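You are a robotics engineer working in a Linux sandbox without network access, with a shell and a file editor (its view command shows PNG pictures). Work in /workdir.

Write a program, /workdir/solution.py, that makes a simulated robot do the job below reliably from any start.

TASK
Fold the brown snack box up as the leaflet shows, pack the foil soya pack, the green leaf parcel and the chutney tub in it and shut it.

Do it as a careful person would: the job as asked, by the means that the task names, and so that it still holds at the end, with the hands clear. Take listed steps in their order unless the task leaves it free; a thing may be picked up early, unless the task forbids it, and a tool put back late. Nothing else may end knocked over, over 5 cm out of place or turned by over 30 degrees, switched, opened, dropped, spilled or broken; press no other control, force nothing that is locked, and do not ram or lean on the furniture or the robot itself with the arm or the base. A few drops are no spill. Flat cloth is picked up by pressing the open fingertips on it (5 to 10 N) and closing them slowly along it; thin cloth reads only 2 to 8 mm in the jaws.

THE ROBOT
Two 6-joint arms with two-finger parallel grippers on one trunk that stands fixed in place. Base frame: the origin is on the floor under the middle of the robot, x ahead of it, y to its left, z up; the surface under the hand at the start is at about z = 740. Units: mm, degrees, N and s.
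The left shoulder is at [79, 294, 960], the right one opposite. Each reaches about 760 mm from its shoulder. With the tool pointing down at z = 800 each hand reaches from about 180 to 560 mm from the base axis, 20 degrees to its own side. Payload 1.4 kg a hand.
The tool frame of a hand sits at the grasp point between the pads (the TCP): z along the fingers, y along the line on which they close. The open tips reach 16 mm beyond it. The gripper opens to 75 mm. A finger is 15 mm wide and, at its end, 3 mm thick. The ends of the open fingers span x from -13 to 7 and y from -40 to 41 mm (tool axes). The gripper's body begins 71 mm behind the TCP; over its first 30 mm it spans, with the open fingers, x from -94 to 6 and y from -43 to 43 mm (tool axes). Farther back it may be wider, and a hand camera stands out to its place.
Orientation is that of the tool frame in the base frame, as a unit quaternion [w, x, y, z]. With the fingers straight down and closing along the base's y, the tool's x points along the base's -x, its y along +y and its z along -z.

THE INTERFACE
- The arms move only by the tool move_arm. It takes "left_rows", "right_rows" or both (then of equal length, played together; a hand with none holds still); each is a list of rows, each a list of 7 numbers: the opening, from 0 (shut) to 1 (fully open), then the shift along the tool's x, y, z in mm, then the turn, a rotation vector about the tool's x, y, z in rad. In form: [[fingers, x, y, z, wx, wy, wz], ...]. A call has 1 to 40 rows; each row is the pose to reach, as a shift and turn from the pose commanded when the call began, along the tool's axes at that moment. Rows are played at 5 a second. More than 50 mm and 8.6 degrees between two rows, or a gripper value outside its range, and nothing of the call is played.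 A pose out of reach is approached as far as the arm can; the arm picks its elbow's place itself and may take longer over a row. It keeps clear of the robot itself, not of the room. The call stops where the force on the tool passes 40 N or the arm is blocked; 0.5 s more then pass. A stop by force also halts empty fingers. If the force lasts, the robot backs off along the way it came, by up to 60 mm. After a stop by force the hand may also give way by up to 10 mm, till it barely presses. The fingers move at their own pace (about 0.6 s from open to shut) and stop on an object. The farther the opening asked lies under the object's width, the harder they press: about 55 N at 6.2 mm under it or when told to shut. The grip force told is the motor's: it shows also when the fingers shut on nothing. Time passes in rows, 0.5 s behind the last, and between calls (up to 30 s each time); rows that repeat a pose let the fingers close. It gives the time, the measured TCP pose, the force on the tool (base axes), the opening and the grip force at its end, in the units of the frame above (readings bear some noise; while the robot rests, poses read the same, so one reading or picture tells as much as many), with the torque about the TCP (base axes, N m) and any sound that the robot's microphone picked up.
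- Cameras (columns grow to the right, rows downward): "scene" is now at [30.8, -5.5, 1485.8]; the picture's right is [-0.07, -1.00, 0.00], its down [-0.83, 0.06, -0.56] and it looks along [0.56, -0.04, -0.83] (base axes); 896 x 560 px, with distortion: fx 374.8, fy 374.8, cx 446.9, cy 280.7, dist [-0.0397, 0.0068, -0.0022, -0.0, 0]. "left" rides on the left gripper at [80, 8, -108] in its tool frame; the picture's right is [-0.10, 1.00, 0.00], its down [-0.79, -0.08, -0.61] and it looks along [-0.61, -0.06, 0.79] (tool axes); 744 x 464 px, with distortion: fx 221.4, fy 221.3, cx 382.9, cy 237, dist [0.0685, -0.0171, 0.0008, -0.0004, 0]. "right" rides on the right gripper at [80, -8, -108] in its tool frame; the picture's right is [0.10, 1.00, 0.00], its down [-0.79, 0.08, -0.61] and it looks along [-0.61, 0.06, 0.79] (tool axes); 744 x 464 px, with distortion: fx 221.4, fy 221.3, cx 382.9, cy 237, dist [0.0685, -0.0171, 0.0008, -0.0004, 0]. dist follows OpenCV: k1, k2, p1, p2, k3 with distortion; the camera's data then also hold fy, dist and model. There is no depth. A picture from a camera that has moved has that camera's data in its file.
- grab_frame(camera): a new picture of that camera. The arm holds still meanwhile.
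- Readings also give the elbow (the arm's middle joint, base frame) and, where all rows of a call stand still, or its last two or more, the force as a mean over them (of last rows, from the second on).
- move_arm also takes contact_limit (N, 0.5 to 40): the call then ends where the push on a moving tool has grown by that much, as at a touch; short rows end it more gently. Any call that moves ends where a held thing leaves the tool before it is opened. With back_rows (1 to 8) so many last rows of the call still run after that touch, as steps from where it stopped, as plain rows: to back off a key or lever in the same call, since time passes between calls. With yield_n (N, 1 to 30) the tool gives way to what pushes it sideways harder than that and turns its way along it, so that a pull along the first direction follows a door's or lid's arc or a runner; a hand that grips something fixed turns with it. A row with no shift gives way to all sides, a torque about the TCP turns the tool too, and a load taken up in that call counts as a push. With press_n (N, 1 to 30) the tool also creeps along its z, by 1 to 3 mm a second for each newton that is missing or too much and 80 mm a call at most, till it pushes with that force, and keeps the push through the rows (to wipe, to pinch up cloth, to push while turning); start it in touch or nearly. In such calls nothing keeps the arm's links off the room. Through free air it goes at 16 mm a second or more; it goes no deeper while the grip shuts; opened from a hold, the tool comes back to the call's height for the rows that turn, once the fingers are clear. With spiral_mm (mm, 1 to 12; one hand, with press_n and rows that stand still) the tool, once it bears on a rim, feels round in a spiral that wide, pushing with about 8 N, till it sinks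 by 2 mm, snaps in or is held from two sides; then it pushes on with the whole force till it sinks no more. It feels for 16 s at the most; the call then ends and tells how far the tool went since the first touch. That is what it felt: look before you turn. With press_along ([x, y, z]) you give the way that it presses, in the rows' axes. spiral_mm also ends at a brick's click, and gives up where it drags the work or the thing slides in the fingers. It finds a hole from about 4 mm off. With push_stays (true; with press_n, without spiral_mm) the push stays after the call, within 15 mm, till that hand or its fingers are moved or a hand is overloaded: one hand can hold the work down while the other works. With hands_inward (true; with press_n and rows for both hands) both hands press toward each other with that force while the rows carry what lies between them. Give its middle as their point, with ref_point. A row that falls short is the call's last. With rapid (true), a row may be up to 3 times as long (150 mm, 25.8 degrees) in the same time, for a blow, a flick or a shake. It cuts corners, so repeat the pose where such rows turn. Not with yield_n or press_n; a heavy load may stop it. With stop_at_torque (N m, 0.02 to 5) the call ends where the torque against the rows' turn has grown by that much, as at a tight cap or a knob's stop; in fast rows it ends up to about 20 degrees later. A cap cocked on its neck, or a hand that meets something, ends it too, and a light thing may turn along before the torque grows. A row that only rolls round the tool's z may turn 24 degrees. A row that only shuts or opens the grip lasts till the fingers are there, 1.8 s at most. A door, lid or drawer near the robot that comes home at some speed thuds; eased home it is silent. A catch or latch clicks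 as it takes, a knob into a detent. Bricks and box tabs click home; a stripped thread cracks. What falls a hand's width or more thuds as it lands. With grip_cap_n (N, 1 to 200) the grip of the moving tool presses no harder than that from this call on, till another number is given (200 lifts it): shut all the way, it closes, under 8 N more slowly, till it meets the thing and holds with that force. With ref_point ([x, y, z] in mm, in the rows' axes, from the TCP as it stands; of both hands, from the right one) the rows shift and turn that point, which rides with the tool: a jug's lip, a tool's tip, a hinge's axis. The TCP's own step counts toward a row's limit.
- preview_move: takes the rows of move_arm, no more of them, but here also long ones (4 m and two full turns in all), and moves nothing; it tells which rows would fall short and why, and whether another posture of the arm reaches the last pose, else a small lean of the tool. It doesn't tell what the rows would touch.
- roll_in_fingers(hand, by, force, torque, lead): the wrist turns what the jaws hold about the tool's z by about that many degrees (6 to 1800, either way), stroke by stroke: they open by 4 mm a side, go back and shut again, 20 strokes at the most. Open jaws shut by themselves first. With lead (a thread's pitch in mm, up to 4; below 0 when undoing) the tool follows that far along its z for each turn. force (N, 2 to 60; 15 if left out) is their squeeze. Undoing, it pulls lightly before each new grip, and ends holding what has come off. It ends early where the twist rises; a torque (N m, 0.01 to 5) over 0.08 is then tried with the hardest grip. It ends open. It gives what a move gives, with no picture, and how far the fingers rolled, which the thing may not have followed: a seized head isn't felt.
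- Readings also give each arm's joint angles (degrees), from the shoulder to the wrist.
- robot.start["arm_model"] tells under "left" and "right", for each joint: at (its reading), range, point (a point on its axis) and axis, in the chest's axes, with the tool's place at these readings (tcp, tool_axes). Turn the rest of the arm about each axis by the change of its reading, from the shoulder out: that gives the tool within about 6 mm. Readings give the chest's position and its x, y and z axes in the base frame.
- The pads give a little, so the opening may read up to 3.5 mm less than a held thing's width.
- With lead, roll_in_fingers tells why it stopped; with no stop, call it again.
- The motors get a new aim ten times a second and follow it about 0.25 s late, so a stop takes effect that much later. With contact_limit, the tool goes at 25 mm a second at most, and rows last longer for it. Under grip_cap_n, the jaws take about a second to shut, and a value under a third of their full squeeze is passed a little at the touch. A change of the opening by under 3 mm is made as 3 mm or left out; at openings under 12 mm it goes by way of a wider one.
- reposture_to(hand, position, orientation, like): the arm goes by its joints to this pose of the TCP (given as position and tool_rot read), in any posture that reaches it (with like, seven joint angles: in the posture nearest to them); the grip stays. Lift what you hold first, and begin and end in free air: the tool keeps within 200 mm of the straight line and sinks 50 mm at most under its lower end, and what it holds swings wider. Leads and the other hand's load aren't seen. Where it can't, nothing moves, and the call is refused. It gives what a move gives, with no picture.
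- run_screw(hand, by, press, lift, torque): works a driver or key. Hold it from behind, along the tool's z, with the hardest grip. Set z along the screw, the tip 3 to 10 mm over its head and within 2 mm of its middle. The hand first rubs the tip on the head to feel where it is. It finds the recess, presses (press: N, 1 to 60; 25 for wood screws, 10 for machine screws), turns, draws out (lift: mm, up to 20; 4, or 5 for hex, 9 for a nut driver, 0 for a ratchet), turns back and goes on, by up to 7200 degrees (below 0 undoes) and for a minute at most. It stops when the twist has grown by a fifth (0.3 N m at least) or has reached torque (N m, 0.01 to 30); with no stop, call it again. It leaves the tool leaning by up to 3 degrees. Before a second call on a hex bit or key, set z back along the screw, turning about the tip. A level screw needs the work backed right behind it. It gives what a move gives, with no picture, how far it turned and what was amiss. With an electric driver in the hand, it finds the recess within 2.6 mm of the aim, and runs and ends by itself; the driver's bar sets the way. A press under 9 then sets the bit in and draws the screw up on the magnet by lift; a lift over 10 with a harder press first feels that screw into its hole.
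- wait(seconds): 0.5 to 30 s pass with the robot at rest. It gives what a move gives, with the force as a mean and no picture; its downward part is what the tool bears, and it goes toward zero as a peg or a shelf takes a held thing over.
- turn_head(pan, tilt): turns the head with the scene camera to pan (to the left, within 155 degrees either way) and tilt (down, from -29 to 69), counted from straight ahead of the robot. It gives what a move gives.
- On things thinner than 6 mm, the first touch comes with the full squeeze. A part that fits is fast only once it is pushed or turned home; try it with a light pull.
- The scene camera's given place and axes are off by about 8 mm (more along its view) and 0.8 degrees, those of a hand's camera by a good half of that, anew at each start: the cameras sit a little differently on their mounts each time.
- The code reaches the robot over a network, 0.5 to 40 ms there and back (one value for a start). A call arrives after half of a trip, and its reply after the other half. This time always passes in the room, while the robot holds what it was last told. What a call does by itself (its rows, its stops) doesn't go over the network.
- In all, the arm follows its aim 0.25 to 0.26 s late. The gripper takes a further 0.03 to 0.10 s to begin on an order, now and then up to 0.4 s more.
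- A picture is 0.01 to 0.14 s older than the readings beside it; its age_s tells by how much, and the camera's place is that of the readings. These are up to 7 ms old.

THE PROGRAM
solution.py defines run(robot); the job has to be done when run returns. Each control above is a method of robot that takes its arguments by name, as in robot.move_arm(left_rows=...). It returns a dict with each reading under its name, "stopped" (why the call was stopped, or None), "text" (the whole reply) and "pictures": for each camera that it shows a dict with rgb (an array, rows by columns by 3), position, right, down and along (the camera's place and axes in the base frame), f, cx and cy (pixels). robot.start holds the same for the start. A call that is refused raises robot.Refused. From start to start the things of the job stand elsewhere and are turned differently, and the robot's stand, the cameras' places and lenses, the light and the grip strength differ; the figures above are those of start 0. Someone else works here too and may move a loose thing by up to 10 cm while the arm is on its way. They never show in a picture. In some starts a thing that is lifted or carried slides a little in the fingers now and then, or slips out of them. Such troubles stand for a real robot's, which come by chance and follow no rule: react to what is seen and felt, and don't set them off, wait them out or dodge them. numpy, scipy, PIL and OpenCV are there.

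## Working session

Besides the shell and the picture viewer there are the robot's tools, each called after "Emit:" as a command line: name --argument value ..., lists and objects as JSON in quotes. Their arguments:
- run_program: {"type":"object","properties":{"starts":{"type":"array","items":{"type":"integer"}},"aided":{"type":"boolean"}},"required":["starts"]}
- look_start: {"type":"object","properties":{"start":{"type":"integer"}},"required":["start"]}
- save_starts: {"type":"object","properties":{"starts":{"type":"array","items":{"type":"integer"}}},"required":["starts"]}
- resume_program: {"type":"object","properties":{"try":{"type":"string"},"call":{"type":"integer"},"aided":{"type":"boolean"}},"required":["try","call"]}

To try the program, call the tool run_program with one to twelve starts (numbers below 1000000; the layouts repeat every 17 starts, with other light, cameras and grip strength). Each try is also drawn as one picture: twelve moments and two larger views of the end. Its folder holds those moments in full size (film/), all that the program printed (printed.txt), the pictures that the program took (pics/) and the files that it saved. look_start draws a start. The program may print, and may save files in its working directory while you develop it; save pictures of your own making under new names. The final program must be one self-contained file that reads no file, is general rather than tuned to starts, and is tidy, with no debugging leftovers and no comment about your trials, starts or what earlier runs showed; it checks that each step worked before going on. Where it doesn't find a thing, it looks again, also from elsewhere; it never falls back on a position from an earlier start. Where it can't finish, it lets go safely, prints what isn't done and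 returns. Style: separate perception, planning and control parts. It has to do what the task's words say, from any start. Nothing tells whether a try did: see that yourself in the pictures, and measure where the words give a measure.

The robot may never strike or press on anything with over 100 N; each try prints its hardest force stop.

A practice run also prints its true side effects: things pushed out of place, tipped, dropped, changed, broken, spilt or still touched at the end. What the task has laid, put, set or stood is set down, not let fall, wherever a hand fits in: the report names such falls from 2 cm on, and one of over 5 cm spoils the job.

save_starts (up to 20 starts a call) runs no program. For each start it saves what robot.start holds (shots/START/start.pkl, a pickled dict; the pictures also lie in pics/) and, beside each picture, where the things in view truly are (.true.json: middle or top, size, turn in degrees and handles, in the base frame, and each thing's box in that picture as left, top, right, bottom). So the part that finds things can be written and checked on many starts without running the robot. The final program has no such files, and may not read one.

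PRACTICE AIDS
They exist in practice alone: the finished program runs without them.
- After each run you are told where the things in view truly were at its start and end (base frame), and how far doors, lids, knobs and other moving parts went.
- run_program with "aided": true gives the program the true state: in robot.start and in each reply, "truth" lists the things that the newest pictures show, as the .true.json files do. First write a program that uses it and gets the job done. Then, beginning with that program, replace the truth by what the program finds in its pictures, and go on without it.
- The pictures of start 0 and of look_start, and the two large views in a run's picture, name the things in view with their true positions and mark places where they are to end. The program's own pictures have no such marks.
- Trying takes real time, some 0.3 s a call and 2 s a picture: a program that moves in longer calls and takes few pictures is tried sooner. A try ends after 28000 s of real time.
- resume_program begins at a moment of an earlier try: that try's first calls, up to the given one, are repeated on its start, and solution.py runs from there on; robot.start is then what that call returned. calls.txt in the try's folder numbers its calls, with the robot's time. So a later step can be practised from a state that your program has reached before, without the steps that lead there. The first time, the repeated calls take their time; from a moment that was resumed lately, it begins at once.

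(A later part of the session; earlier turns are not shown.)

```bash
cd /workdir/src; cat e_job.py; cd ../dev; cat dbg.py build.py dry.py S.py L
```

```text
# ======================================================================================
# The job
# ======================================================================================

class Job:
    def __init__(self, robot):
        self.arms = Arms(robot)
        self.scene = None
        self.box = None
        self.blocks = []

    def room(self, hand=None, keep_clear=None):
        if hand:
            other = HANDS[hand == "left"]
            keep_clear = arm_balls(other, self.arms[other].aim)
        return Room({h: self.arms[h].calibration for h in HANDS}, self.box, self.blocks, keep_clear)

    def allowed(self, hand, aim):
        return self.room(hand).clearance(hand, aim) > 15

    def reach(self, hand, aim):
        arm = self.arms[hand]
        arm.trim = np.zeros(3)
        self.arms.play({hand: plan_transit(hand, arm.aim, aim, self.room(hand))})

    def park(self, *hands):
        for hand in hands:
            if np.linalg.norm(self.arms[hand].aim.place - parking(hand).place) > 1:
                self.reach(hand, parking(hand))
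                self.arms.jump(hand, parking(hand))

    def find_blank(self):
        picture = self.arms.picture("scene")
        camera = self.scene or picture.given
        self.box = Box(match_blank(picture, camera))
        found = locate_camera(picture, self.box.pose.inverse() @ camera, (8, 8, 8, 0.8, 0.8, 1.5), (10, 6, 4, 2, 2))
        self.scene = self.box.pose @ found[0]

    def calibrate(self, hand, count):
        arm = self.arms[hand]
        shots = []
        for aim in plan_views(hand, self.box.pose, count, self.allowed):
            self.reach(hand, aim)
            arm.learn_friction()
            shots.append((arm.q, self.arms.picture(hand)))
        self.reach(hand, parking(hand))
        calibration = arm.calibration
        calibration.mount = locate_mount([picture for _, picture in shots],
                                         arm_chain(hand, shots[0][0])[0].inverse() @ shots[0][1].given)
        calibration.views = []
        for q, picture in shots:
            found = locate_camera(picture, self.box.pose.inverse() @ calibration.camera(q))
            if found:
                calibration.add_view(q, self.box.pose @ found[0], found[1])

    def pry(self, name, hands=HANDS):
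        """Lift a panel by its edge: one fingertip holds its parent down, the other pad carries the edge."""
        panel, box = PANELS[name], self.box
        rest, length = box.angles[name], panel.length
        inset = min(68 - length * cos(rest), 30)

        def straddle(grip, press, opening=JAW_SPAN):
            return grip.aim(box, (opening / 2 + 1.5 - inset, CARD / 2), 87.5, opening, (0, 0, -press), grip.tip())

        def leaned(grip, lean, opening):
            return grip.aim(box, (-inset, CARD), 90 + lean, opening, (0, 0, -29), grip.tip(opening / 2 + 1.5))

        options = [(grip.cost * 2 + (45 - lean) * 1.5, grip.hand,
                    [(straddle(grip, 0), None, [name]), (straddle(grip, 0).backed(60), None, [name]),
                     (leaned(grip, lean, JAW_SPAN).backed(40), None, [name]), (leaned(grip, lean, 55), None, [name])],
                    (grip, lean))
                   for grip in grips(name, hands, (0, -12, 12, -24, 24), (0, -35, 35)) for lean in (45, 40, 35, 30, 24)]
        grip, lean = self.room().best(options)
        say('pry', gs(grip), lean)
        hand, arm, crease = grip.hand, self.arms[grip.hand], box.crease(name)
        self.park(HANDS[hand == "left"])
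        self.reach(hand, straddle(grip, 0).backed(length * sin(rest) + 22))
        self.arms.settle(hand, along=crease.R[:, 0])
        self.arms.go(hand, *straddle(grip, 28).landing(), step=14)
        width = inset - 1.5 + length * cos(rest)
        self.arms.go(hand, straddle(grip, 28, width).but(opening=0), hold=3, grip_cap_n=16 if rest < 8 else 12)
        route = []
        for step in np.linspace(0, lean, 5)[1:]:
            rise = min(0.9, sin(rest) + inset / length * sin(step))
            route.append(leaned(grip, step, inset * cos(step) + length * np.sqrt(1 - rise**2) - 3).but(opening=0))
        with suppress(Slipped):
            self.arms.go(hand, *route, turn=4, step=8)
        tr('pried', arm.width, crease.R.T @ arm.miss())
        eased = arm.aim.but(place=arm.pose(grip.tip(arm.width / 2 + 1.5)), point=grip.tip(arm.width / 2 + 1.5), force=-7 * Z)
        free = eased.relaxed(point=grip.tip(JAW_SPAN / 2 + 1.5), opening=JAW_SPAN)
        with suppress(Slipped):
            self.arms.go(hand, eased, step=14)
        self.arms.go(hand, free.shifted(4 * Z), free.backed(40).shifted(15 * Z), step=14)
        self.look()

    def crease_over(self, name, hands=HANDS, inset=46):
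        box = self.box

        def stroke(grip, lean, opening, push=0):
            return grip.aim(box, (-inset, CARD), 90 + lean, opening, (-push, 0, -27), grip.tip(opening / 2 + 1.5))

        options = [(grip.cost * 2 + (45 - lean) / 3, grip.hand,
                    [(stroke(grip, 0, JAW_SPAN), None, [name]), (stroke(grip, 0, JAW_SPAN).backed(70), None, [name]),
                     (stroke(grip, lean, 45, 4), None, [name]), (stroke(grip, lean, 10), None, [name])], (grip, lean))
                   for grip in grips(name, hands, (0, -12, 12, -24, 24), (0, -35, 35)) for lean in (45, 38, 32)]
        grip, lean = self.room().best(options)
        say('over', gs(grip), lean)
        hand, arm, crease = grip.hand, self.arms[grip.hand], box.crease(name)
        self.park(HANDS[hand == "left"])
        self.reach(hand, stroke(grip, 0, JAW_SPAN).backed(72))
        self.arms.settle(hand, along=crease.R[:, 0])
        self.arms.go(hand, *stroke(grip, 0, JAW_SPAN).landing(), step=14, grip_cap_n=25)
        self.arms.go(hand, *[stroke(grip, share * lean, JAW_SPAN - 22 * share, 3 * share) for share in np.linspace(0, 1, 8)[1:]])
        tr('leaned', arm.width, crease.R.T @ arm.miss())
        self.arms.go(hand, *[stroke(grip, lean, opening, min(5, opening / 6)) for opening in (46, 39, 32, 25, 18, 12, 7)])
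        tr('over', arm.width, crease.R.T @ arm.miss())
        back = [stroke(grip, lean, opening).relaxed().shifted(5 * Z) for opening in (20, 35, 50, 65)]
        with suppress(Slipped):
            self.arms.go(hand, arm.aim.but(force=-12 * Z))
        self.arms.go(hand, *back, stroke(grip, 10, JAW_SPAN).backed(8), stroke(grip, 10, JAW_SPAN).backed(72))
        self.look()

    def pinch_plan(self, name, hands, peaks, radius, tilts, alongs, slack, room):
        box, rest = self.box, self.box.angles[name]
        touching = [name] + [n for n in PANELS if PANELS[n].parent == name]
        options = []
        for grip in grips(name, hands, tilts, alongs):
            for peak in peaks:
                for lead in slack:
                    start, leave = rest + lead, 0.56 * peak
                    steps = [(grip.pinch(box, angle, radius), box.folded({name: angle}), touching)
                             for angle in np.linspace(peak, start, 5)]
                    steps += [(grip.pinch(box, angle, radius, 50).backed(55), box.folded({name: at}), touching)
                              for angle, at in ((start, rest), (leave, leave))]
                    options.append((grip.cost + (peaks[0] - peak) * 1.5 + lead / 5, grip.hand, steps, (grip, start, peak)))
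        return room.best(options)

    def pinch_fold(self, plan, radius, press, moment, seconds):
        grip, start, peak = plan
        say('pinch', gs(grip), start, peak)
        hand, box, name = grip.hand, self.box, grip.name
        opening = min(JAW_SPAN, 30 + 2 * PANELS[name].length * sin(start - box.angles[name]))
        self.reach(hand, grip.pinch(box, start, radius, opening).backed(55))
        self.arms.go(hand, grip.pinch(box, start, radius, opening), step=12)
        self.arms.settle(hand, tolerance=2.5)
        self.arms.go(hand, grip.pinch(box, start, radius), hold=5, grip_cap_n=40)
        tr('gripped', self.arms[hand].width)
        self.arms.go(hand, *[grip.pinch(box, angle, radius, 0, press, moment * (angle - start) / (peak - start))
                             for angle in np.linspace(start, peak, 9)[1:]])
        tr('peak', self.arms[hand].miss(), self.arms[hand].force)
        if seconds:
            self.arms.robot.wait(seconds=seconds)
        leave = 0.56 * peak
        self.arms.go(hand, *[grip.pinch(box, leave + share * (peak - leave), radius, 0, press * share, moment * share)
                             for share in (0.75, 0.5, 0.25, 0)])
        free = grip.pinch(box, leave, radius, 30)
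        self.arms.go(hand, free, free, free.backed(55), step=14)
        self.look()

    def raise_side(self, name):
        for _ in range(6):
            plan = self.box.angles[name] > 22 and self.pinch_plan(
                name, HANDS, (155, 150, 145, 140, 130), 24, range(-45, 46, 15), (0, -35, 35), (8, 20), self.room())
            if plan:
                self.park(HANDS[plan[0].hand == "left"])
                return self.pinch_fold(plan, 24, 9, 0.3, 6)
            self.pry(name)

    def hold(self, hand, spots, press, keep_clear=None):
        options = []
        for rank, (u, v) in enumerate(spots):
            for lean in (25, 10, 40):
                for swing in (25, 0, 50, -25):
                    for roll in (180, 90, -90):
                        heading = SIDE[hand] * (90 + swing)
                        aim = Aim(self.box.pose((u, v, CARD)), attitude(heading + roll, lean, heading), 14, -press * Z)
                        aim = aim.but(point=lowest_corner(aim))
                        options.append((3 * rank + abs(lean - 25) / 5 + abs(swing - 20) / 20 + 3 * (roll != 180), hand,
                                        [(at, None, ()) for at in (aim, aim.relaxed().shifted(70 * Z))], aim))
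        aim = self.room(keep_clear=keep_clear).best(options, 20)
        self.reach(hand, aim.relaxed().shifted(70 * Z))
        self.arms.go(hand, *aim.landing(), step=16)

    def let_go(self, *hands):
        here = {hand: self.arms[hand].unloaded() for hand in hands}
        self.arms.move({hand: [aim, aim.shifted(70 * Z)] for hand, aim in here.items()}, step=14)

    def fold_ears(self, end):
        hand, holder = HANDS if end == "front" else HANDS[::-1]
        self.park(hand)
        self.hold(holder, [(0, -230), (0, -280)] if end == "front" else [(0, 175), (0, 120)], 12)
        for name in (f"left {end} ear", f"right {end} ear"):
            down = -np.sign(self.box.crease(name).R[2, 1])
            tilts = [down * tilt for tilt in (90, 75, 60)]
            plan = self.pinch_plan(name, [hand], (162, 155, 145, 135), 40, tilts, (-8 * down,), (0, 20), self.room(hand))
            self.pinch_fold(plan, 40, 3, 0.1, 12 if end == "front" else 0)
        self.let_go(holder)

    def roll_plan(self, grip):
        box, rest = self.box, self.box.angles
        frame = box.crease("front wall", grip.along).inverse()

        def pushing(wall, top, inner, radius, angle, opening, push, pull):
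            face = frame @ box.folded({"front wall": wall, "wall top": top, "inner wall": inner}).placement("inner wall")
            place = face((0, INNER_V + radius, 0))[::2]
            return grip.aim(box, place, angle, opening, face.R @ [0, pull, push], grip.tip(opening / 2 + 2))

        wall, top, inner = rest["front wall"], rest["wall top"], rest["inner wall"]
        edge = frame(box.corners("inner wall"))[:, 0].max()
        route = [grip.aim(box, (edge + out, 0), 48, 0, (0, 0, -1.5), grip.tip(-3)) for out in (14, -4)]
        for share in np.linspace(0, 1, 8)[1:]:
            load = min(2.5 * share, 1)
            route.append(pushing(wall + share * (90 - wall), top + 12 * load, inner + 18 * load, max(30, 46 - 32 * share),
                                 45 + 35 * share, 0, 2.5 * load, 0))
        route += [pushing(90, 15, 60, 30, 85, 35, 5, 1), pushing(88, 18, 85, 32, 85, 70, 6, 1), pushing(88, 20, 115, 34, 88, 70, 8, 3)]
        return route

    def roll_front_wall(self):
        names = ["front wall", "wall top", "inner wall"]
        options = []
        for grip in grips("front wall", ["left"], (0, -15, 15), (0, 35, -35)):
            route = self.roll_plan(grip)
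            options.append((grip.cost, "left", [(aim, None, names) for aim in route], (grip, route)))
        grip, route = self.room().best(options)
        say('roll', gs(grip))
        self.park("left")
        self.hold("right", [(0, -30), (0, -50)], 25, np.vstack([arm_balls("left", aim) for aim in route]))
        self.arms.go("left", self.arms["left"].aim.but(opening=0), grip_cap_n=200)
        self.reach("left", route[0].relaxed().shifted(40 * Z))
        self.arms.settle("left")
        tr('ready', self.arms["left"].width)
        self.arms.go("left", *route[0].landing(), step=10)
        C = self.box.crease("front wall")
        holding = self.arms["right"].aim
        for aim in route[1:]:
            self.arms.move({"left": [aim], "right": [holding.but(force=holding.force - 0.6 * aim.force * [1, 1, 0])]}, step=10)
            tr('roll', C.inverse()(aim.place), C.R.T @ self.arms["left"].miss(), C.R.T @ self.arms["left"].push(aim.point))
        mark('rolled')
        for opening, reach, height, press in ((45, 26, 32, 4), (30, 22, 28, 4), (18, 13, 26, 3), (0, 5, 26, 2)):
            aim = grip.aim(self.box, (-reach, height), 90, opening, (0, 0, -press), grip.tip(opening / 2))
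            self.arms.move({"left": [aim], "right": [holding]}, hold=2, grip_cap_n=60)
            tr('squeeze', self.arms["left"].width, C.R.T @ self.arms["left"].miss())
        mark('squeezed')
        for cap in (12, 18):
            self.arms.go("left", aim.but(opening=18), hold=3)
            tr('eased', self.arms["left"].width, C.R.T @ self.arms["left"].miss())
            for press in (12, 22, 32):
                self.arms.go("left", aim.but(force=-press * Z), hold=3, grip_cap_n=cap)
                tr('drag', cap, press, self.arms["left"].width, C.R.T @ self.arms["left"].miss(), self.arms["left"].force)
        self.look()

    def move_box(self, goal):
        box, options = self.box, []
        stations = [Box(box.pose.nudged(share * box.pose.step_to(goal)), box.angles) for share in np.linspace(0, 1, 4)]
        for name in ("left side", "right side"):
            angle = box.angles[name]
            if angle > 50:
                for grip in grips(name, HANDS, (0, -20, 20, -40, 40), (0, -45, 45)):
                    steps = [(grip.pinch(at, angle, 24, 30).backed(up), at, [name]) for at in stations for up in (0, 55)]
                    options.append((grip.cost, grip.hand, steps, grip))
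        grip = self.room().best(options)
        say('move', gs(grip))
        hand, angle = grip.hand, box.angles[grip.name]
        self.park(HANDS[hand == "left"])
        self.reach(hand, grip.pinch(box, angle, 24, 30).backed(55))
        self.arms.go(hand, grip.pinch(box, angle, 24, 30), step=12)
        self.arms.go(hand, grip.pinch(box, angle, 24), hold=5, grip_cap_n=40)
        free = grip.pinch(stations[-1], angle, 24, 30)
        self.arms.go(hand, *[grip.pinch(at, angle, 24) for at in stations[1:] + stations[-1:]], step=14, turn=3)
        self.arms.go(hand, free, free, free.backed(55), step=14)
        self.look()


import pickle,base64,zlib,traceback,time
np.set_printoptions(precision=1,suppress=True,linewidth=200)
SH={'right side':'RS','left side':'LS','right front ear':'RFE','left front ear':'LFE','right back ear':'RBE','left back ear':'LBE','front wall':'FW','wall top':'WT','inner wall':'IW','back wall':'BW','lid':'LID','right lid wing':'RW','left lid wing':'LW','lid flap':'FL'}
class Spy:
    def __init__(s,r,n=0):
        s.r=r;s.start=r.start;s.Refused=r.Refused;s.n=n;s.T={};s.fresh={};s.log=[];s.job=None;s.see(r.start);s.f=open('log.txt','w')
    def see(s,r):
        for t in r.get('truth',[]):
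            k=t['name'].replace('brown snack box ','');k=SH.get(k,k);s.T[k]=t;s.fresh[k]=s.n
    def __getattr__(s,k):
        def f(**kw):
            r=getattr(s.r,k)(**kw);s.n+=1;s.see(r)
            for a,v in r.items():
                if not a.startswith(('left_','right_','chest','head','left joints','right joints')) and a not in('text','t','truth','pictures','stops so far') and not a.startswith('stopped in') and v: say('!',a,v)
            s.log.append((s.n,k,{a:v for a,v in r.items() if a not in('pictures','text')}))
            return r
        return f
def say(*a,quiet=False):
    t=' '.join(f'{x:.1f}' if isinstance(x,float) else str(x) for x in (SPY.n,)+a)
    print(t,file=SPY.f,flush=True)
def ang(k): return SPY.T[k]['now'] if k in SPY.T else float('nan')
def angs(*ks): return ' '.join(f"{k}={ang(k):.0f}{'' if SPY.fresh.get(k)==SPY.n else '?'}" for k in (ks or SH.values()) if ks or abs(ang(k))>.9)
LAST={}
def changed():
    o=[]
    for k in SH.values():
        if k in SPY.T and abs(ang(k)-LAST.get(k,0))>1.5: LAST[k]=ang(k);o.append(f'{k}={ang(k):.0f}')
    return ' '.join(o)
def gs(g): return f'{g.hand} {g.name} y{g.yaw} t{g.tilt:.0f} a{g.along:.0f}'
def tbox():
    b=SPY.T['brown snack box'];return on_table(*b['centre'][:2],b['yaw']+180)
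def tr(*a):
    b=SPY.T.get('brown snack box');P=b and getattr(SPY.job,'G',Pose())@tbox();say(*a,b and '@(%d,%d,%d,%d,t%d)'%(*P.p[:2],b['centre'][2],P.yaw,b['tilt']),changed())
def enc(o):
    if isinstance(o,Spy): return ('@spy',)
    if isinstance(o,np.ndarray): return o
    if type(o).__name__ in globals() and hasattr(o,'__dict__'): return ('@obj',type(o).__name__,enc(vars(o)))
    if isinstance(o,dict): return {k:enc(v) for k,v in o.items()}
    if type(o) in(list,tuple): return type(o)(enc(v) for v in o)
    return o
def dec(o):
    if type(o) is tuple and o and isinstance(o[0],str):
        if o[0]=='@spy': return SPY
        if o[0]=='@obj': x=object.__new__(globals()[o[1]]);x.__dict__.update(dec(o[2]));return x
    if isinstance(o,dict): return {k:dec(v) for k,v in o.items()}
    if type(o) in(list,tuple): return type(o)(dec(v) for v in o)
    return o
def mark(name):
    pickle.dump((SPY.n,enc(SPY.job),SPY.T),open(f'state_{name}.pkl','wb'));say('mark',name)
KEY={k.replace('lid ',''):v for k,v in SH.items()}
def tB(job): return Box(job.G@tbox(),{k:ang(v) for k,v in KEY.items() if v in SPY.T})
def record(job,cams=('scene','left','right')):
    V=[]
    for c in cams:
        p=SPY.grab_frame(camera=c)['pictures'][c]
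        V.append((c,p,enc(job.scene if c=='scene' else job.arms[c].calibration.camera(job.arms[c].q))))
    pickle.dump(dict(views=V,true=enc(tB(job)),fresh={k:SPY.n-v for k,v in SPY.fresh.items()},prior=enc(job.box),aims={h:enc(job.arms[h].aim) for h in HANDS}),open(f'look_{SPY.n:04d}.pkl','wb'))
def true_items(job):
    job.blocks=job.blocks[:1]+[(job.G@Pose(t['centre'],rotation(Z,t['yaw'])),np.array(t['size'])/2+3) for k,t in SPY.T.items() if k in('foil soya pack','green leaf parcel','chutney tub')]
def true_look(job,*a,**k):
    record(job,['scene']+[h for h in HANDS if abs(job.arms[h].aim.place[1])!=430]);job.box=tB(job);true_items(job);tr('look')
def run(robot):
    global SPY
    if STATE:
        n,j,T=pickle.loads(zlib.decompress(base64.b64decode(STATE)));SPY=Spy(robot,n);SPY.T={**T,**SPY.T};job=dec(j)
    else: SPY=Spy(robot);job=Job(SPY)
    SPY.job=job
    try: experiment(job)
    except Exception as e: say(repr(e),[f'{f.name}:{f.line[:60]}' for f in traceback.extract_tb(e.__traceback__)[1:6]])
    pickle.dump(SPY.log,open('log.pkl','wb'));tr('end');mark('end')
import sys,glob,base64,zlib,pickle,os
# build.py experiment.py [try mark]
os.chdir('/workdir')
s=''.join(open(f).read() for f in sorted(glob.glob('src/?_*.py')))
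if len(sys.argv)>1:
    st=None
    if len(sys.argv)>2:
        d=glob.glob(f'runs/{sys.argv[2]}*')[0];b=open(f'{d}/state_{sys.argv[3]}.pkl','rb').read();st=base64.b64encode(zlib.compress(b));print(d,'call',pickle.loads(b)[0])
    s+=open('dev/dbg.py').read()+f'\nSTATE={st!r}\n'+''.join(open('dev/'+f).read() for f in sys.argv[1].split(','))
compile(s,'solution.py','exec');open('solution.py','w').write(s)
# dry run of the built solution.py against a kinematic dummy; truth stays as it is, with overrides from argv
import sys,os;os.chdir('/tmp')
exec(compile(open('/workdir/solution.py').read(),'/workdir/solution.py','exec'))
n,j,T=pickle.loads(zlib.decompress(base64.b64decode(STATE)));SPY=None;j=dec(j)
class Dummy:
    class Refused(Exception): pass
    def __init__(s): s.P={h:j.arms[h].command for h in HANDS};s.W={h:j.arms[h].width for h in HANDS};s.start=s.rep();s.rows=0
    def rep(s):
        r={'stopped':None}
        for h in HANDS:
            x,y,z,w=Rotation.from_matrix(s.P[h].R).as_quat();r.update({h+'_position':s.P[h].p,h+'_tool_rot':[w,x,y,z],h+'_gripper_width':s.W[h],h+'_ft_force':[0,0,0]})
        return r
    def move_arm(s,**k):
        for h in HANDS:
            if h+'_rows' in k: r=np.array(k[h+'_rows'][-1]);s.P[h]=s.P[h].nudged(np.r_[r[1:4],np.degrees(r[4:])]);s.W[h]=r[0]*75
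        return s.rep()
    def reposture_to(s,hand,position,orientation): w,x,y,z=orientation;s.P[hand]=Pose(position,Rotation.from_quat([x,y,z,w]).as_matrix());return s.rep()
    def wait(s,**k): return s.rep()
    def grab_frame(s,camera): return {**s.rep(),'pictures':{camera:None}}
OV=[dict((a.split('=')[0],float(a.split('=')[1])) for a in g.split(',') if a) for g in sys.argv[1:]]
def look(job,*a,**k):
    for k,v in (OV.pop(0) if OV else {}).items(): SPY.T[k]['now']=v
    job.box=Box(on_table(*eval(os.environ["P"])) if "P" in os.environ else job.box.pose,_tB(job).angles)
_tB=tB
def tB(job): return Box(job.box.pose,_tB(job).angles)
Job.look=look;tr=lambda *a:None
run(Dummy());print(open('log.txt').read())
import glob,pickle,json,sys,time
exec(compile(''.join(open(f).read() for f in sorted(glob.glob('/workdir/src/?_*.py'))),'/workdir/solution.py','exec'))
from PIL import Image
np.set_printoptions(precision=1,suppress=True,linewidth=200)
def loadpic(path):
    c=json.load(open(path+'.json'));c['rgb']=np.array(Image.open(path+'.png').convert('RGB'));return Picture(c)
def dec(o):
    if type(o) is tuple and o and isinstance(o[0],str):
        if o[0]=='@spy': return None
        if o[0]=='@obj': x=object.__new__(globals()[o[1]]);x.__dict__.update(dec(o[2]));return x
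    if isinstance(o,dict): return {k:dec(v) for k,v in o.items()}
    if type(o) in(list,tuple): return type(o)(dec(v) for v in o)
    return o
def state(run,name): return dec(pickle.load(open(glob.glob(f'/workdir/runs/{run}*/state_{name}.pkl')[0],'rb'))[1])
def why(R,*step,n=2): return ' '.join(f'{k}:{v:.0f}' for k,v in sorted(R.gaps(*step).items(),key=lambda kv:kv[1])[:n])
#!/bin/bash
d=$(ls -d /workdir/runs/* | sort | tail -1); echo $d; cat $d/log.txt
```

```bash
cd /workdir/dev; for f in x8.py x9.py lidlib.py x10.py x11.py x12.py x13.py x14.py x16.py; do echo "#### $f"; cat $f; done
```

```text
#### x8.py
Job.look=true_look
def plan(job,grip):
    box=job.box;frame = box.crease("front wall", grip.along).inverse()
    def pushing(wall, top, inner, radius, angle, opening, push, pull):
        face = frame @ box.folded({"front wall": wall, "wall top": top, "inner wall": inner}).placement("inner wall")
        place = face((0, INNER_V + radius, 0))[::2]
        return grip.aim(box, place, angle, opening, face.R @ [0, pull, push], grip.tip(opening / 2 + 2))
    route = [grip.aim(box, (111 + out, 2), 48, 0, (0, 0, 0), grip.tip(-3)) for out in (10, -14)]
    for share in np.linspace(0, 1, 8)[1:]:
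        route.append(pushing(share*90, 10, 8, max(28, 40 - 24 * share),45 + 35 * share, 0, 3, 0))
    route += [pushing(90, 35, 15, 28, 85, 20, 7, 1),pushing(90, 60, 15, 28, 85, 35, 7, 1), pushing(88, 88, 15, 30, 85, 70, 7, 1), pushing(88, 90, 45, 32, 88, 70, 9, 3)]
    return route
def experiment(job):
    self=job;A=job.arms;true_items(job);box=job.box
    grip=Grip('left','front wall',-90,-15,30);route=plan(job,grip)
    name='left side';angle=box.angles[name]
    keep=np.vstack([arm_balls("left", aim) for aim in route])
    g=job.room(keep_clear=keep).best([(g.cost,'right',[(g.pinch(box,angle,24,30,press).backed(up) if up else g.pinch(box,angle,24,30,press),None,[name]) for up,press in((0,20),(55,0))],g) for g in grips(name,['right'],(0,-20,20,-40,40),(0,-45,45))])
    say(gs(g))
    A.go('left',A['left'].aim.but(opening=0),grip_cap_n=200)
    job.reach('left',route[0].shifted(40*Z));A.go('left',route[0],step=12);A.settle('left')
    job.reach('right',g.pinch(box,angle,24,30).backed(55));A.go('right',g.pinch(box,angle,24,30),step=12);A.settle('right')
    A.go('right',g.pinch(box,angle,24),hold=5,grip_cap_n=50)
    A.go('right',g.pinch(box,angle-8,24).shifted(32*Z),step=10);tr('lifted',SPY.T['IW']['centre']);record(job)
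    A.go('left',route[1],step=8);tr('under')
    holding=g.pinch(box,90,24,0,20,0.1)
    A.move({'left':[route[2]],'right':[g.pinch(box,90,24)]},step=8);A.go('right',holding);tr('down');mark('down')
    C = self.box.crease("front wall")
    for aim in route[2:]:
        self.arms.move({"left": [aim], "right": [holding.but(force=holding.force - 0.6 * aim.force * [1, 1, 0])]}, step=10)
        tr('roll', C.inverse()(aim.place), C.R.T @ self.arms["left"].miss(), C.R.T @ self.arms["left"].push(aim.point))
    mark('rolled')
    for opening, reach, height, press in ((45, 28, 30, 6), (30, 22, 26, 6), (18, 13, 24, 6), (0, 5, 24, 8)):
        aim = grip.aim(self.box, (-reach, height), 90, opening, (0, 0, -press), grip.tip(opening / 2))
        self.arms.move({"left": [aim], "right": [holding]}, hold=2, grip_cap_n=40)
        tr('squeeze', self.arms["left"].width, C.R.T @ self.arms["left"].miss())
    mark('squeezed');record(job)
    A.go('left',aim.relaxed(opening=30),hold=4);tr('opened')
#### x9.py
Job.look=true_look
def lock(box,tilt,turn,opening,height,push,press,along=10):
    R=rotation(X,-tilt)@attitude(-90-turn)
    inner=np.array([6,-opening/2,16.]);outer=np.array([0,opening/2,16.])
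    down=-press*Z
    return Aim((-8.5,along,height),R,opening,push*X+down,inner,np.cross(R@(outer-inner),down)/1000).within(box.crease('front wall'))
def route(box):
    return [lock(box,25,0,30,22,4,0,20),lock(box,30,0,60,28,6,0),lock(box,32,30,75,29,8,0),lock(box,32,60,75,30,10,0),lock(box,32,81,70,30,12,0),lock(box,30,81,62,30,14,0),lock(box,30,81,62,26,14,2)]
def experiment(job):
    self=job;A=job.arms;job.box=box=tB(job);C=box.crease('front wall')
    a=A['right'].unloaded().but(opening=30);A.go('right',a,a,a,a.backed(60),step=14)
    job.hold('right',[(0,-50),(0,-65)],28,np.vstack([arm_balls("left", aim) for aim in route(box)]));tr('held');mark('held')
    job.box=box=tB(job);C=box.crease('front wall')
    holding=A['right'].aim
    for aim in route(box):
        self.arms.move({"left": [aim], "right": [holding.but(force=holding.force - 0.6 * aim.force * [1, 1, 0])]}, step=10)
        tr('turn', C.R.T @ self.arms["left"].miss(),ang('FW'),ang('WT'),ang('IW'))
    mark('turned');record(job)
    for p in (8,14,20,26,31):
        A.go('left',lock(box,30,81,62,26,14,p),hold=3);tr('press',p,C.R.T @ self.arms["left"].miss(),A['left'].force,ang('FW'),ang('WT'),ang('IW'))
    record(job);mark('pressed')
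    A.go('left',lock(box,30,81,60,30,5,0));A.move({'left':[lock(box,30,81,60,36,0,0).shifted(C.R@[-20,0,0])],'right':[holding]},step=10);tr('off')
#### lidlib.py
from scipy.optimize import differential_evolution
DOUBLE=['front wall','wall top','inner wall','left front ear','right front ear']
def handle(box,opening=0,press=0,tilt=0,along=-20):
    return Grip('left','front wall',-90,tilt,along).aim(box,(-3.5,14),90,opening,(0,0,-press))
def search(score,bounds,rounds=30):
    r=differential_evolution(lambda x:-score(*x),bounds,seed=0,popsize=5,maxiter=rounds,polish=False,tol=0)
    return r.x,-r.fun
def roll_frames(box,name,yaw,tilt,along,x,y,th,turn,lead,lean,peak,radius=35):
    g=Grip('right',name,yaw,tilt,along);rest=box.angles[name];bw=box.angles['back wall'];out=[]
    for s,back in ((0,0),(.25,.25),(.5,.5),(.75,.75),(1,1),((.56*peak-rest-lead)/(peak-rest-lead),0)):
        a=rest+lead+s*(peak-rest-lead)
        b=Box(on_table(x,y,th+s*turn),{**box.angles,name:a,'back wall':bw+back*lean});out.append((b,g.pinch(b,a,radius)))
    return out
def roll_room(R,frames,name,stop=-1e9):
    c=[]
    for k in (4,0,5,2,3,1):
        b,aim=frames[k]
        P=np.vstack([b.corners(n) for n in('flap','right wing','left wing')]);c.append(block_gap(np.c_[P,P[:,0]*0+10],*R.STAND))
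        h=handle(b,10);R.other_arm=None
        if k in(0,4): c.append(R.clearance('left',h,Box(b.pose),()))
        R.other_arm=arm_balls('left',h)
        c.append(R.clearance('right',aim,b.folded({'flap':b.angles['flap']-15*(name!='flap')}),[name,'lid']))
        if k in(0,5): c.append(R.clearance('right',aim.backed(35,opening=30),b,[name]))
        if min(c)<stop: return [min(c)-10]
    return c
def plan_roll(R,box,name,ys=(-90,30),xs=(350,420)):
    best=[]
    up=np.sign(box.crease(name).R[2,1])
    for yaw in (90,-90):
        def score(*p):
            return min(min(roll_room(R,roll_frames(box,name,yaw,*p),name,-15)),14)+0.9*(p[-1]-158)-abs(p[-2])/20-abs(p[-3])/15-abs(p[-4])/20
        B=[(-35,35),(-40,40)] if name=='flap' else [sorted((up*35,-up*95)),sorted((up*25,up*40))]
        x,s=search(score,B+[xs,ys,(-70,50),(-50,50),(0,40),(-20,55),(135,158)])
        best.append((s,yaw,x));print('   ',round(s),yaw,x)
    return max(best,key=lambda b:b[0])
#### x10.py
Job.look=true_look
PL={'right wing':(90,-23,38,383,-16,25,-43,18,-8,155),'left wing':(90,62,-38,397,24,-26,0,26,27,152),'flap':(90,12,-16,405,0,8,22,18,-7,155)}
def slide(job,goal):
    box=job.box
    job.arms.go('left',*[handle(Box(box.pose.nudged(s*box.pose.step_to(goal)),box.angles)) for s in np.linspace(0,1,7)[1:]],step=12,turn=4)
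    job.arms.settle('left',along=[X,Y]);job.box=Box(goal,box.angles)
def ears(job):
    P=[]
    for name in ('left back ear','right back ear'):
        down = -np.sign(job.box.crease(name).R[2, 1])
        P.append(job.pinch_plan(name, ['right'], (162,), 40, [down * tilt for tilt in ((93,) if "left" in name else (105,))], (-8 * down,), (0, 20), job.room()))
    aim=Aim(job.box.pose((-30,87,56)),attitude(82+180,45,82),14,-12*Z);aim=aim.but(point=lowest_corner(aim))
    job.reach('left',aim.relaxed().shifted(40*Z));job.arms.settle('left');job.arms.go('left',*aim.landing(),step=14)
    for p in P: job.pinch_fold(p, 40, 0, 0.1, 15)
    job.let_go('left');job.park('right');job.look();mark('ears')
def raise_back(job):
    A=job.arms;box=job.box
    job.reach('left',handle(box,40).backed(60));A.go('left',handle(box,40),step=12);A.settle('left');A.go('left',handle(box),hold=5,grip_cap_n=50);A.go('left',handle(box,0,4))
    def way(g):
        return [g.aim(box,(r*cos(a),6+r*sin(a)),t,0,point=g.tip(-3)) for r,a,t in [(290,0,45),(240,0,45),(240,15,45),(235,30,45),(230,45,45),(215,60,50),(200,75,55),(190,92,65)]]
    g=job.room().best([(g.cost,'right',[(a,None,['lid']) for a in way(g)],g) for g in grips('back wall',['right'],(0,-15,15),(0,-30,30))]);say(gs(g))
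    W=way(g)
    A.go('right',A['right'].aim.but(opening=0),grip_cap_n=200)
    job.reach('right',W[0].shifted(40*Z));A.go('right',W[0],step=12);A.settle('right')
    C=box.crease('front wall');T=turn_about(C.p,C.R[:,1],7)
    A.go('left',handle(box).within(T).shifted(3*Z),turn=2,hold=2);tr('tilted',SPY.T['FL']['centre'])
    A.go('right',W[1],step=12);A.move({'left':[handle(box,0,4)],'right':[W[2]]},step=14)
    for a in W[3:]: A.go('right',a,step=14);tr('sweep')
    A.go('right',W[-2],W[-3],W[-4],W[-5].backed(50),step=14);job.park('right');job.look();mark('back');assert job.box.angles['back wall']>35
def roll(job,name):
    A=job.arms;P=PL[name];F=roll_frames(job.box,name,*P)
    say(np.round(roll_room(job.room(),F,name)))
    slide(job,F[0][0].pose);A.go('left',handle(F[0][0],0,4));job.look()
    D=job.box.pose@F[0][0].pose.inverse();F=roll_frames(job.box,name,*P)
    H=[handle(b,0,4) for b,_ in F];G=[a.within(D) for _,a in F]
    job.reach('right',G[0].backed(40,opening=44));A.go('right',G[0].but(opening=44),step=12);A.settle('right',tolerance=2.5)
    A.go('right',G[0],hold=5,grip_cap_n=45);tr('gripped',A['right'].width);record(job,['right'])
    for k in (1,2,3,4):
        m=-0.2*k/4*(D@F[k][0].crease(name)).R[:,1]
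        A.move({'left':[H[k]],'right':[G[k].but(moment=m)]});tr('roll',A['right'].miss())
    record(job,['scene','left']);A.robot.wait(seconds=25);tr('held')
    A.move({'left':[H[3],H[5]],'right':[G[3],G[5]]});free=G[5].but(opening=30)
    A.go('right',free,free,free.backed(45),step=14);job.box=tB(job);job.park('right');job.look();mark(name.replace(' ','_'))
def experiment(job):
    job.box=tB(job);true_items(job)
    for n in('left wing','right wing','flap'): roll(job,n)
#### x11.py
Job.look=true_look
def slide(job,goal):
    box=job.box
    job.arms.go('left',*[handle(Box(box.pose.nudged(s*box.pose.step_to(goal)),box.angles)) for s in np.linspace(0,1,7)[1:]],step=12,turn=4)
    job.arms.settle('left',along=[X,Y]);job.box=Box(goal,box.angles)
def on_lid(g,box,bw,lid,back,angle,opening,push=0,down=0):
    face=box.crease('back wall',g.along).inverse()@box.folded({'back wall':bw,'lid':lid}).placement('lid')
    return g.aim(box,face((0,FLAP_V+back,0))[::2],angle,opening,face.R@[0,0,push]-down*Z,g.tip(-opening/2))
def way(g,box):
    bw=box.angles['back wall']
    return [g.aim(box,(245*cos(bw)+20,200*sin(bw)-22),45,75,point=g.tip(-37.5))]+[on_lid(g,box,*k) for k in ((bw-5,0,26,45,75),(50,5,28,45,75),(75,9,28,55,75,.5),(90,14,28,65,70,1),(90,30,26,75,40,1))],[fork(g,box,*k) for k in ((54,0,2),(48,0,2),(40,0,1.5),(32,2,1.5),(24,7,1),(17,12,1),(12,12,1),(8,12,1))]+[on_lid(g,box,90,84,55,97,75,0,2),on_lid(g,box,90,90,45,90,75,0,2)]
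def fork(g,box,gape,tuck,down):
    angle=min(135-gape,105);s=26;k=gape+angle-90
    return on_lid(g,box,90,90-gape,s*cos(k)/sin(k),angle,s/sin(k)+2,0,down).shifted(box.pose.R@[0,-tuck,0])
def experiment(job):
    A=job.arms;job.box=tB(job);true_items(job);slide(job,on_table(390,-30,0));box=job.box
    h=handle(box,40);A.go('left',h,h,h,h.shifted(14*Z),step=14);A.robot.wait(seconds=2);tr('alone');job.box=box=tB(job)
    h=handle(box,40).shifted(14*Z);A.go('left',h);A.settle('left');A.go('left',h.but(opening=0),hold=5,grip_cap_n=50);A.go('left',h.but(opening=0,force=-4*Z))
    g=Grip('right','back wall',90,20,0)
    W,V=way(g,box)
    say([round(job.room('right').clearance('right',a,Box(box.pose),())) for a in W],[round(job.room().clearance('right',a,Box(box.pose),())) for a in V])
    job.reach('right',W[0])
    for a in W[1:]: A.go('right',a,step=14,grip_cap_n=10);tr('sweep')
    record(job);mark('held')
    A.go('left',h,h,h,h.shifted(35*Z),h.shifted(60*Z+box.pose.R@[0,60,0]),step=14);job.box=tB(job);job.park('left');tr('free');mark('up')
    for a in V: A.go('right',a,step=8);tr('close',A['right'].miss(),A['right'].width)
    record(job,['scene','right']);mark('down')
    for p in (5,10,18):
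        A.go('right',V[-1].but(force=-p*Z),hold=3);tr('press',p,A['right'].miss())
    mark('pressed')
    job.let_go('right');tr('off');A.robot.wait(seconds=5);job.box=tB(job);job.park('right');job.look();mark('shut')
#### x12.py
Job.look=true_look
def slide(job,goal):
    box=job.box
    job.arms.go('left',*[handle(Box(box.pose.nudged(s*box.pose.step_to(goal)),box.angles)) for s in np.linspace(0,1,7)[1:]],step=12,turn=4)
    job.arms.settle('left',along=[X,Y]);job.box=Box(goal,box.angles)
def on_lid(g,box,bw,lid,back,angle,opening,push=0,down=0):
    face=box.crease('back wall',g.along).inverse()@box.folded({'back wall':bw,'lid':lid}).placement('lid')
    return g.aim(box,face((0,FLAP_V+back,0))[::2],angle,opening,face.R@[0,0,push]-down*Z,g.tip(-opening/2))
def way(g,box):
    bw=box.angles['back wall']
    return [g.aim(box,(245*cos(bw)+20,200*sin(bw)-22),45,75,point=g.tip(-37.5))]+[on_lid(g,box,*k) for k in ((bw-5,0,26,45,75),(50,5,28,45,75),(75,9,28,55,75,.5),(90,14,28,65,70,1),(90,30,26,75,40,1))],[fork(g,box,*k) for k in ((54,0,2),(48,0,2),(40,0,1.5),(32,2,1.5),(24,7,1),(17,12,1),(12,12,1),(8,12,1))]+[on_lid(g,box,90,84,55,97,75,0,2),on_lid(g,box,90,90,45,90,75,0,2)]
def fork(g,box,gape,tuck,down,s=26,squeeze=0):
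    angle=min(135-gape,108);k=gape+angle-90
    return on_lid(g,box,90,90-gape,s*cos(k)/sin(k),angle,s/sin(k)+2-squeeze,0,down).shifted(box.pose.R@[0,-tuck,0])
def experiment(job):
    A=job.arms;job.box=box=tB(job);g=Grip('right','back wall',90,20,0)
    V=[fork(g,box,*k) for k in ((54,0,2),(48,0,2),(40,0,1.5,28),(32,0,1.5,30),(24,0,1.5,32,2),(18,0,1.5,32,6),(15,0,2,32,10),(15,0,4,32,10),(15,0,4,32,18),(15,0,4,32,26))]
    say([round(job.room().clearance('right',a,Box(box.pose),())) for a in V])
    for a in V: A.go('right',a,step=8,hold=1,grip_cap_n=15);tr('close',A['right'].miss(),A['right'].width)
    mark('tucked')
    V=[on_lid(g,box,90,84,48,97,70,0,4),on_lid(g,box,90,90,45,90,75,0,4)]
    for a in V: A.go('right',a,step=8,hold=1);tr('close',A['right'].miss(),A['right'].width)
    record(job,['scene','right']);mark('down')
    for p in (8,14,22):
        A.go('right',V[-1].but(force=-p*Z),hold=3);tr('press',p,A['right'].miss(),ang('BW'),ang('LID'))
    mark('pressed')
    a=A['right'].unloaded()
    for h in (0,8,20): A.go('right',a.shifted(h*Z),hold=3);tr('up',h,ang('BW'),ang('LID'))
#### x13.py
Job.look=true_look
PL={'right wing':(90,-23,38,383,-16,25,-43,18,-8,155),'left wing':(90,62,-38,397,24,-26,0,26,15,108),'flap':(90,12,-16,405,0,8,10,18,0,135)}
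def slide(job,goal):
    box=job.box
    job.arms.go('left',*[handle(Box(box.pose.nudged(s*box.pose.step_to(goal)),box.angles)) for s in np.linspace(0,1,7)[1:]],step=12,turn=4)
    job.arms.settle('left',along=[X,Y]);job.box=Box(goal,box.angles)
def roll(job,name):
    A=job.arms;P=PL[name];F=roll_frames(job.box,name,*P)
    say(np.round(roll_room(job.room(),F,name)))
    slide(job,F[0][0].pose);A.go('left',handle(F[0][0],0,4));job.look()
    D=job.box.pose@F[0][0].pose.inverse();F=roll_frames(job.box,name,*P)
    H=[handle(b,0,4) for b,_ in F];G=[a.within(D) for _,a in F]
    job.reach('right',G[0].backed(40,opening=44));A.go('right',G[0].but(opening=44),step=12);A.settle('right',tolerance=2.5)
    A.go('right',G[0],hold=5,grip_cap_n=45);tr('gripped',A['right'].width)
    for k in (1,2,3,4):
        m=-0.2*k/4*(D@F[k][0].crease(name)).R[:,1]
        A.move({'left':[H[k]],'right':[G[k].but(moment=m)]});tr('roll',A['right'].miss())
    A.robot.wait(seconds=20 if P[-1]>150 else .5);tr('held')
    A.move({'left':[H[3],H[5]],'right':[G[3],G[5]]});free=G[5].but(opening=30)
    A.go('right',free,free,free.backed(45),step=14);job.box=tB(job);job.park('right');job.look();mark(name.replace(' ','_'))

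SLOT={'foil soya pack':(-36,13,79),'green leaf parcel':(43,13,101),'chutney tub':(7,-53,0)}
def pack(job,name):
    A=job.arms;t=SPY.T[name];P=job.G@on_table(*t['centre'][:2],t['yaw']);w=t['size'][1];S=job.box.pose@Pose((*SLOT[name][:2],CARD),rotation(Z,SLOT[name][2]))
    job.blocks=[b for b in job.blocks if np.linalg.norm((b[0].p-P.p)[:2])>5]
    O=[];round_=t['size'][0]==w
    for yaw in range(0,360,30 if round_ else 180):
        for lean in (0,10,-10,20,-20,28,-28):
            for turn in range(0,360,30 if round_ else 180):
                a=Aim((0,0,7),attitude(yaw,lean,yaw),min(75,w+24)).within(P);b=Aim((0,0,7),attitude(yaw+turn,lean,yaw+turn),w+7).within(S)
                O.append((abs(lean)/3,'left',[(a,None,()),(b,None,()),(a.shifted(70*Z),None,()),(b.shifted(70*Z),None,())],(a,b,lean)))
    a,b,lean=job.room('left').best(O);say(name,lean)
    job.reach('left',a.shifted(40*Z));A.settle('left');record(job,['left']);A.go('left',a,step=10);A.settle('left')
    A.go('left',a.but(opening=0),hold=6,grip_cap_n=5);tr('grip',A['left'].width)
    A.go('left',a.shifted(68*Z,opening=0),step=12,carrying=True);record(job,['left'])
    A.play({'left':plan_swing('left',A['left'].aim,b.shifted(65*Z,opening=0))},carrying=True);A.settle('left');record(job,['left'])
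    A.go('left',b.shifted(2*Z,opening=0),step=8,carrying=True);A.settle('left',along=[X,Y]);tr('set',A['left'].miss())
    A.go('left',b,hold=3);A.go('left',b.shifted(70*Z),step=12);job.park('left');job.look()
    t=SPY.T[name];say(job.box.pose.inverse()(job.G(t['centre'])),t['yaw']-tbox().yaw,t['tilt'])
def experiment(job):
    A=job.arms;job.box=tB(job);true_items(job)
    for n in('left wing','right wing','flap'): roll(job,n)
    slide(job,on_table(385,-20,15));h=handle(job.box,40);A.go('left',h,h,h,h.shifted(60*Z),step=14);job.park('left');job.look();mark('open')
    for n in list(SLOT)[:2]: pack(job,n)
    mark('packed')
#### x14.py
PL['flap']=(90,12,-16,405,0,8,10,18,0,120)
def on_lid(g,box,bw,lid,back,angle,opening,push=0,down=0,inward=0):
    face=box.crease('back wall',g.along).inverse()@box.folded({'back wall':bw,'lid':lid}).placement('lid')
    return g.aim(box,face((0,FLAP_V+back,0))[::2],angle,opening,face.R@[0,0,push]+[inward,0,-down],g.tip(-opening/2))
def way(g,box,top):
    bw=box.angles['back wall']
    W=[g.aim(box,(r,25),45,75,point=g.tip(-37.5)) for r in (235,190)]
    W+=[on_lid(g,box,*k) for k in ((bw,0,26,45,75),(50,3,28,45,75),(75,7,28,55,75,.5),(90,14,28,70,75,1),(90,30,28,80,75,1,1),(90,45,30,90,75,1,1),(90,58,32,102,75,1,.5),(90,68,35,top,75,1,.5))]
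    T=[on_lid(g,box,90,68,35,top,w,1,1,f) for w,f in((62,1),(50,2.5),(41,4),(34,5))]+[on_lid(g,box,90,l,35,top-(l-68)*.3,w,1,d,f) for l,w,d,f in((73,36,2,5),(77,38,3,4),(80,46,4,0))]
    return W,T
def pin(box,u,lean,heading,roll):
    h=box.pose.yaw+heading;a=Aim(box.pose((u,88,56)),attitude(h+roll,lean,h),14,-14*Z);return a.but(point=lowest_corner(a))
def close(job):
    A=job.arms;box=job.box;R=job.room();flat=Box(box.pose)
    def room(tilt,along,top,*p):
        W,T=way(Grip('right','back wall',90,tilt,along),box,top);h=pin(box,*p);R.other_arm=None
        c=[R.clearance('left',h,flat,()),R.clearance('right',W[1],flat,())];R.other_arm=arm_balls('left',h)
        return c+[R.clearance('right',a,flat,()) for a in (W[-1],T[-1])]
    p=np.array([8.9,19,106,-10,62,111,95]);say(np.round(room(*p)))
    g=Grip('right','back wall',90,*p[:2]);W,T=way(g,box,p[2]);h=pin(box,*p[3:])
    A.go('left',A['left'].aim.but(opening=14),grip_cap_n=200)
    job.reach('left',h.relaxed().shifted(40*Z));A.settle('left');A.go('left',*h.landing(),step=14);record(job,['right']);tr('pinned',A['left'].miss())
    job.reach('right',W[0].shifted(box.pose.R@[0,-40,0]))
    for a in W: A.go('right',a,step=14,grip_cap_n=15);tr('sweep',A['right'].miss())
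    record(job);mark('up')
    for a in T: A.go('right',a,step=8,hold=1);tr('tuck',A['right'].miss(),A['right'].width)
    mark('tucked')
    a=A['left'].unloaded();A.go('left',a,a.shifted(box.pose.R@[0,30,15]),step=14);job.box=tB(job);job.park('left');tr('left off')
    V=[on_lid(g,box,90,85,40,97,70,0,5),on_lid(g,box,90,90,45,90,75,0,5)]
    for a in V: A.go('right',a,step=8,hold=1);tr('close',A['right'].miss(),A['right'].width)
    for p in (8,14):
        A.go('right',V[-1].but(force=-p*Z),hold=3);tr('press',p,A['right'].miss(),ang('BW'),ang('LID'))
    mark('pressed')
    job.let_go('right');tr('off',ang('BW'),ang('LID'));job.box=tB(job);job.park('right')
    for k in range(2): A.robot.wait(seconds=20);job.look();say(ang('BW'),ang('LID'),ang('FL'),ang('LW'),ang('LS'))
def experiment(job):
    A=job.arms;job.box=tB(job);true_items(job)
    roll(job,'flap')
    slide(job,on_table(390,-25,0));h=handle(job.box,40);A.go('left',h,h,h,h.shifted(60*Z),step=14);job.park('left');job.look();mark('open')
    for n in list(SLOT)[:2]: pack(job,n)
    mark('packed');close(job)

def experiment(job):
    A=job.arms;h=handle(job.box,30).shifted(14*Z);A.go('left',A['left'].aim.but(opening=30),grip_cap_n=200);job.reach('left',h.backed(50));A.go('left',h,step=12);A.go('left',h.but(opening=0),hold=5,grip_cap_n=50)
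    h=handle(Box(on_table(381,-74,0)),30).shifted(14*Z);A.go('left',h.but(opening=0),step=12);A.settle('left',along=[X,Y]);A.go('left',h,h,h,h.shifted(50*Z),step=14);job.look();mark('placed')
    close(job)
#### x16.py
Job.look=true_look
def sweep(g,box,bw,lid,a,angle,push=0):
    face=box.crease('back wall',g.along).inverse()@box.folded({'back wall':bw,'lid':lid}).placement('lid')
    return g.aim(box,face((0,LID_V-a,-2))[::2],angle,0,face.R@[0,0,push],g.tip())
def tuck(g,box,gape,fl,push=0,down=1,s=33,b=26):
    at=box.folded({'back wall':90,'lid':90-gape,'flap':fl});C=box.crease('back wall',g.along).inverse()
    rear=(C@at.placement('lid'))((0,FLAP_V+b,0))[::2];front=(C@at.placement('flap'))((0,FLAP_V-s,0))[::2];d=rear-front;w=np.hypot(*d)
    return g.aim(box,rear,90+atan2(d[1],d[0]),w,(push,0,-down),g.tip(-w/2))
def experiment(job):
    A=job.arms;job.park('left');job.look();box=job.box;g=Grip('right','back wall',90,10,-15);bw=box.angles['back wall'];fl=box.angles['flap']
    W=[g.aim(box,(r,25),45,0,point=g.tip()) for r in (240,195)]+[sweep(g,box,*k) for k in((bw,0,152,45),(50,3,150,45),(75,7,148,50,.5),(90,14,142,55,.8),(90,30,130,60,.8),(90,45,110,60,1),(90,56,92,60,1.2),(90,64,85,60,1.5))]
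    f=Grip('left','back wall',90,10,15);T0=tuck(f,box,27,fl-10,0,0,42)
    R=job.room(keep_clear=arm_balls('right',W[-1]));say([round(job.room().clearance('right',a,Box(box.pose),())) for a in W],R.clearance('left',T0,Box(box.pose),()))
    k=Grip('left','front wall',-90,0,15);stop=k.aim(box,(8,0),52,0,(0,0,-14),k.tip());say(job.room().clearance('left',stop,Box(box.pose),()))
    A.go('left',A['left'].aim.but(opening=0),grip_cap_n=200);job.reach('left',stop.backed(60));A.go('left',*stop.landing(),step=14)
    A.go('right',A['right'].aim.but(opening=0),grip_cap_n=200);job.reach('right',W[0])
    for a in W: A.go('right',a,step=14);tr('sweep',A['right'].miss())
    job.look();mark('up');box=job.box;T0=tuck(f,box,27,fl-10,0,0,42)
    a=A['left'].unloaded();A.go('left',a,a.backed(70));assert box.angles['lid']>55
    job.reach('left',T0.backed(40));A.go('left',T0,tuck(f,box,22,fl-5,0,1,38),step=10);tr('taken',A['left'].miss())
    stop=g.aim(box,(7,0),55,0,(0,0,-14),g.tip())
    A.go('right',W[-1].backed(25),g.aim(box,(40,80),55,0,point=g.tip()),stop.relaxed().shifted(box.pose.R@[0,-12,20]),*stop.landing(),step=14);job.look();mark('stopped');box=job.box
    T=[tuck(f,box,*k) for k in((21,78,1),(20,92,2.5),(18,108,4),(13,106,4,3),(9,100,3,4,22),(5,95,1,4,11))]
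    say([round(job.room('left').clearance('left',a,Box(box.pose),())) for a in T])
    for a in T: A.go('left',a,step=8,hold=1,grip_cap_n=20);SPY.grab_frame(camera='scene');tr('tuck',A['left'].miss(),A['left'].width,SPY.T['FW']['centre'][1])
    mark('tucked')
    last=f.aim(box,(-135,55),90,24,(0,0,-8),f.tip(-12));A.go('left',last,step=8,hold=3);SPY.grab_frame(camera='scene');tr('press',A['left'].miss(),ang('BW'),ang('LID'))
    mark('pressed')
    job.let_go('left');tr('off',ang('BW'),ang('LID'));a=A['right'].unloaded();A.go('right',a,a.backed(60));job.box=tB(job);job.park('right','left')
    for k in range(2): A.robot.wait(seconds=20);job.look();say(ang('BW'),ang('LID'),ang('FL'))
```

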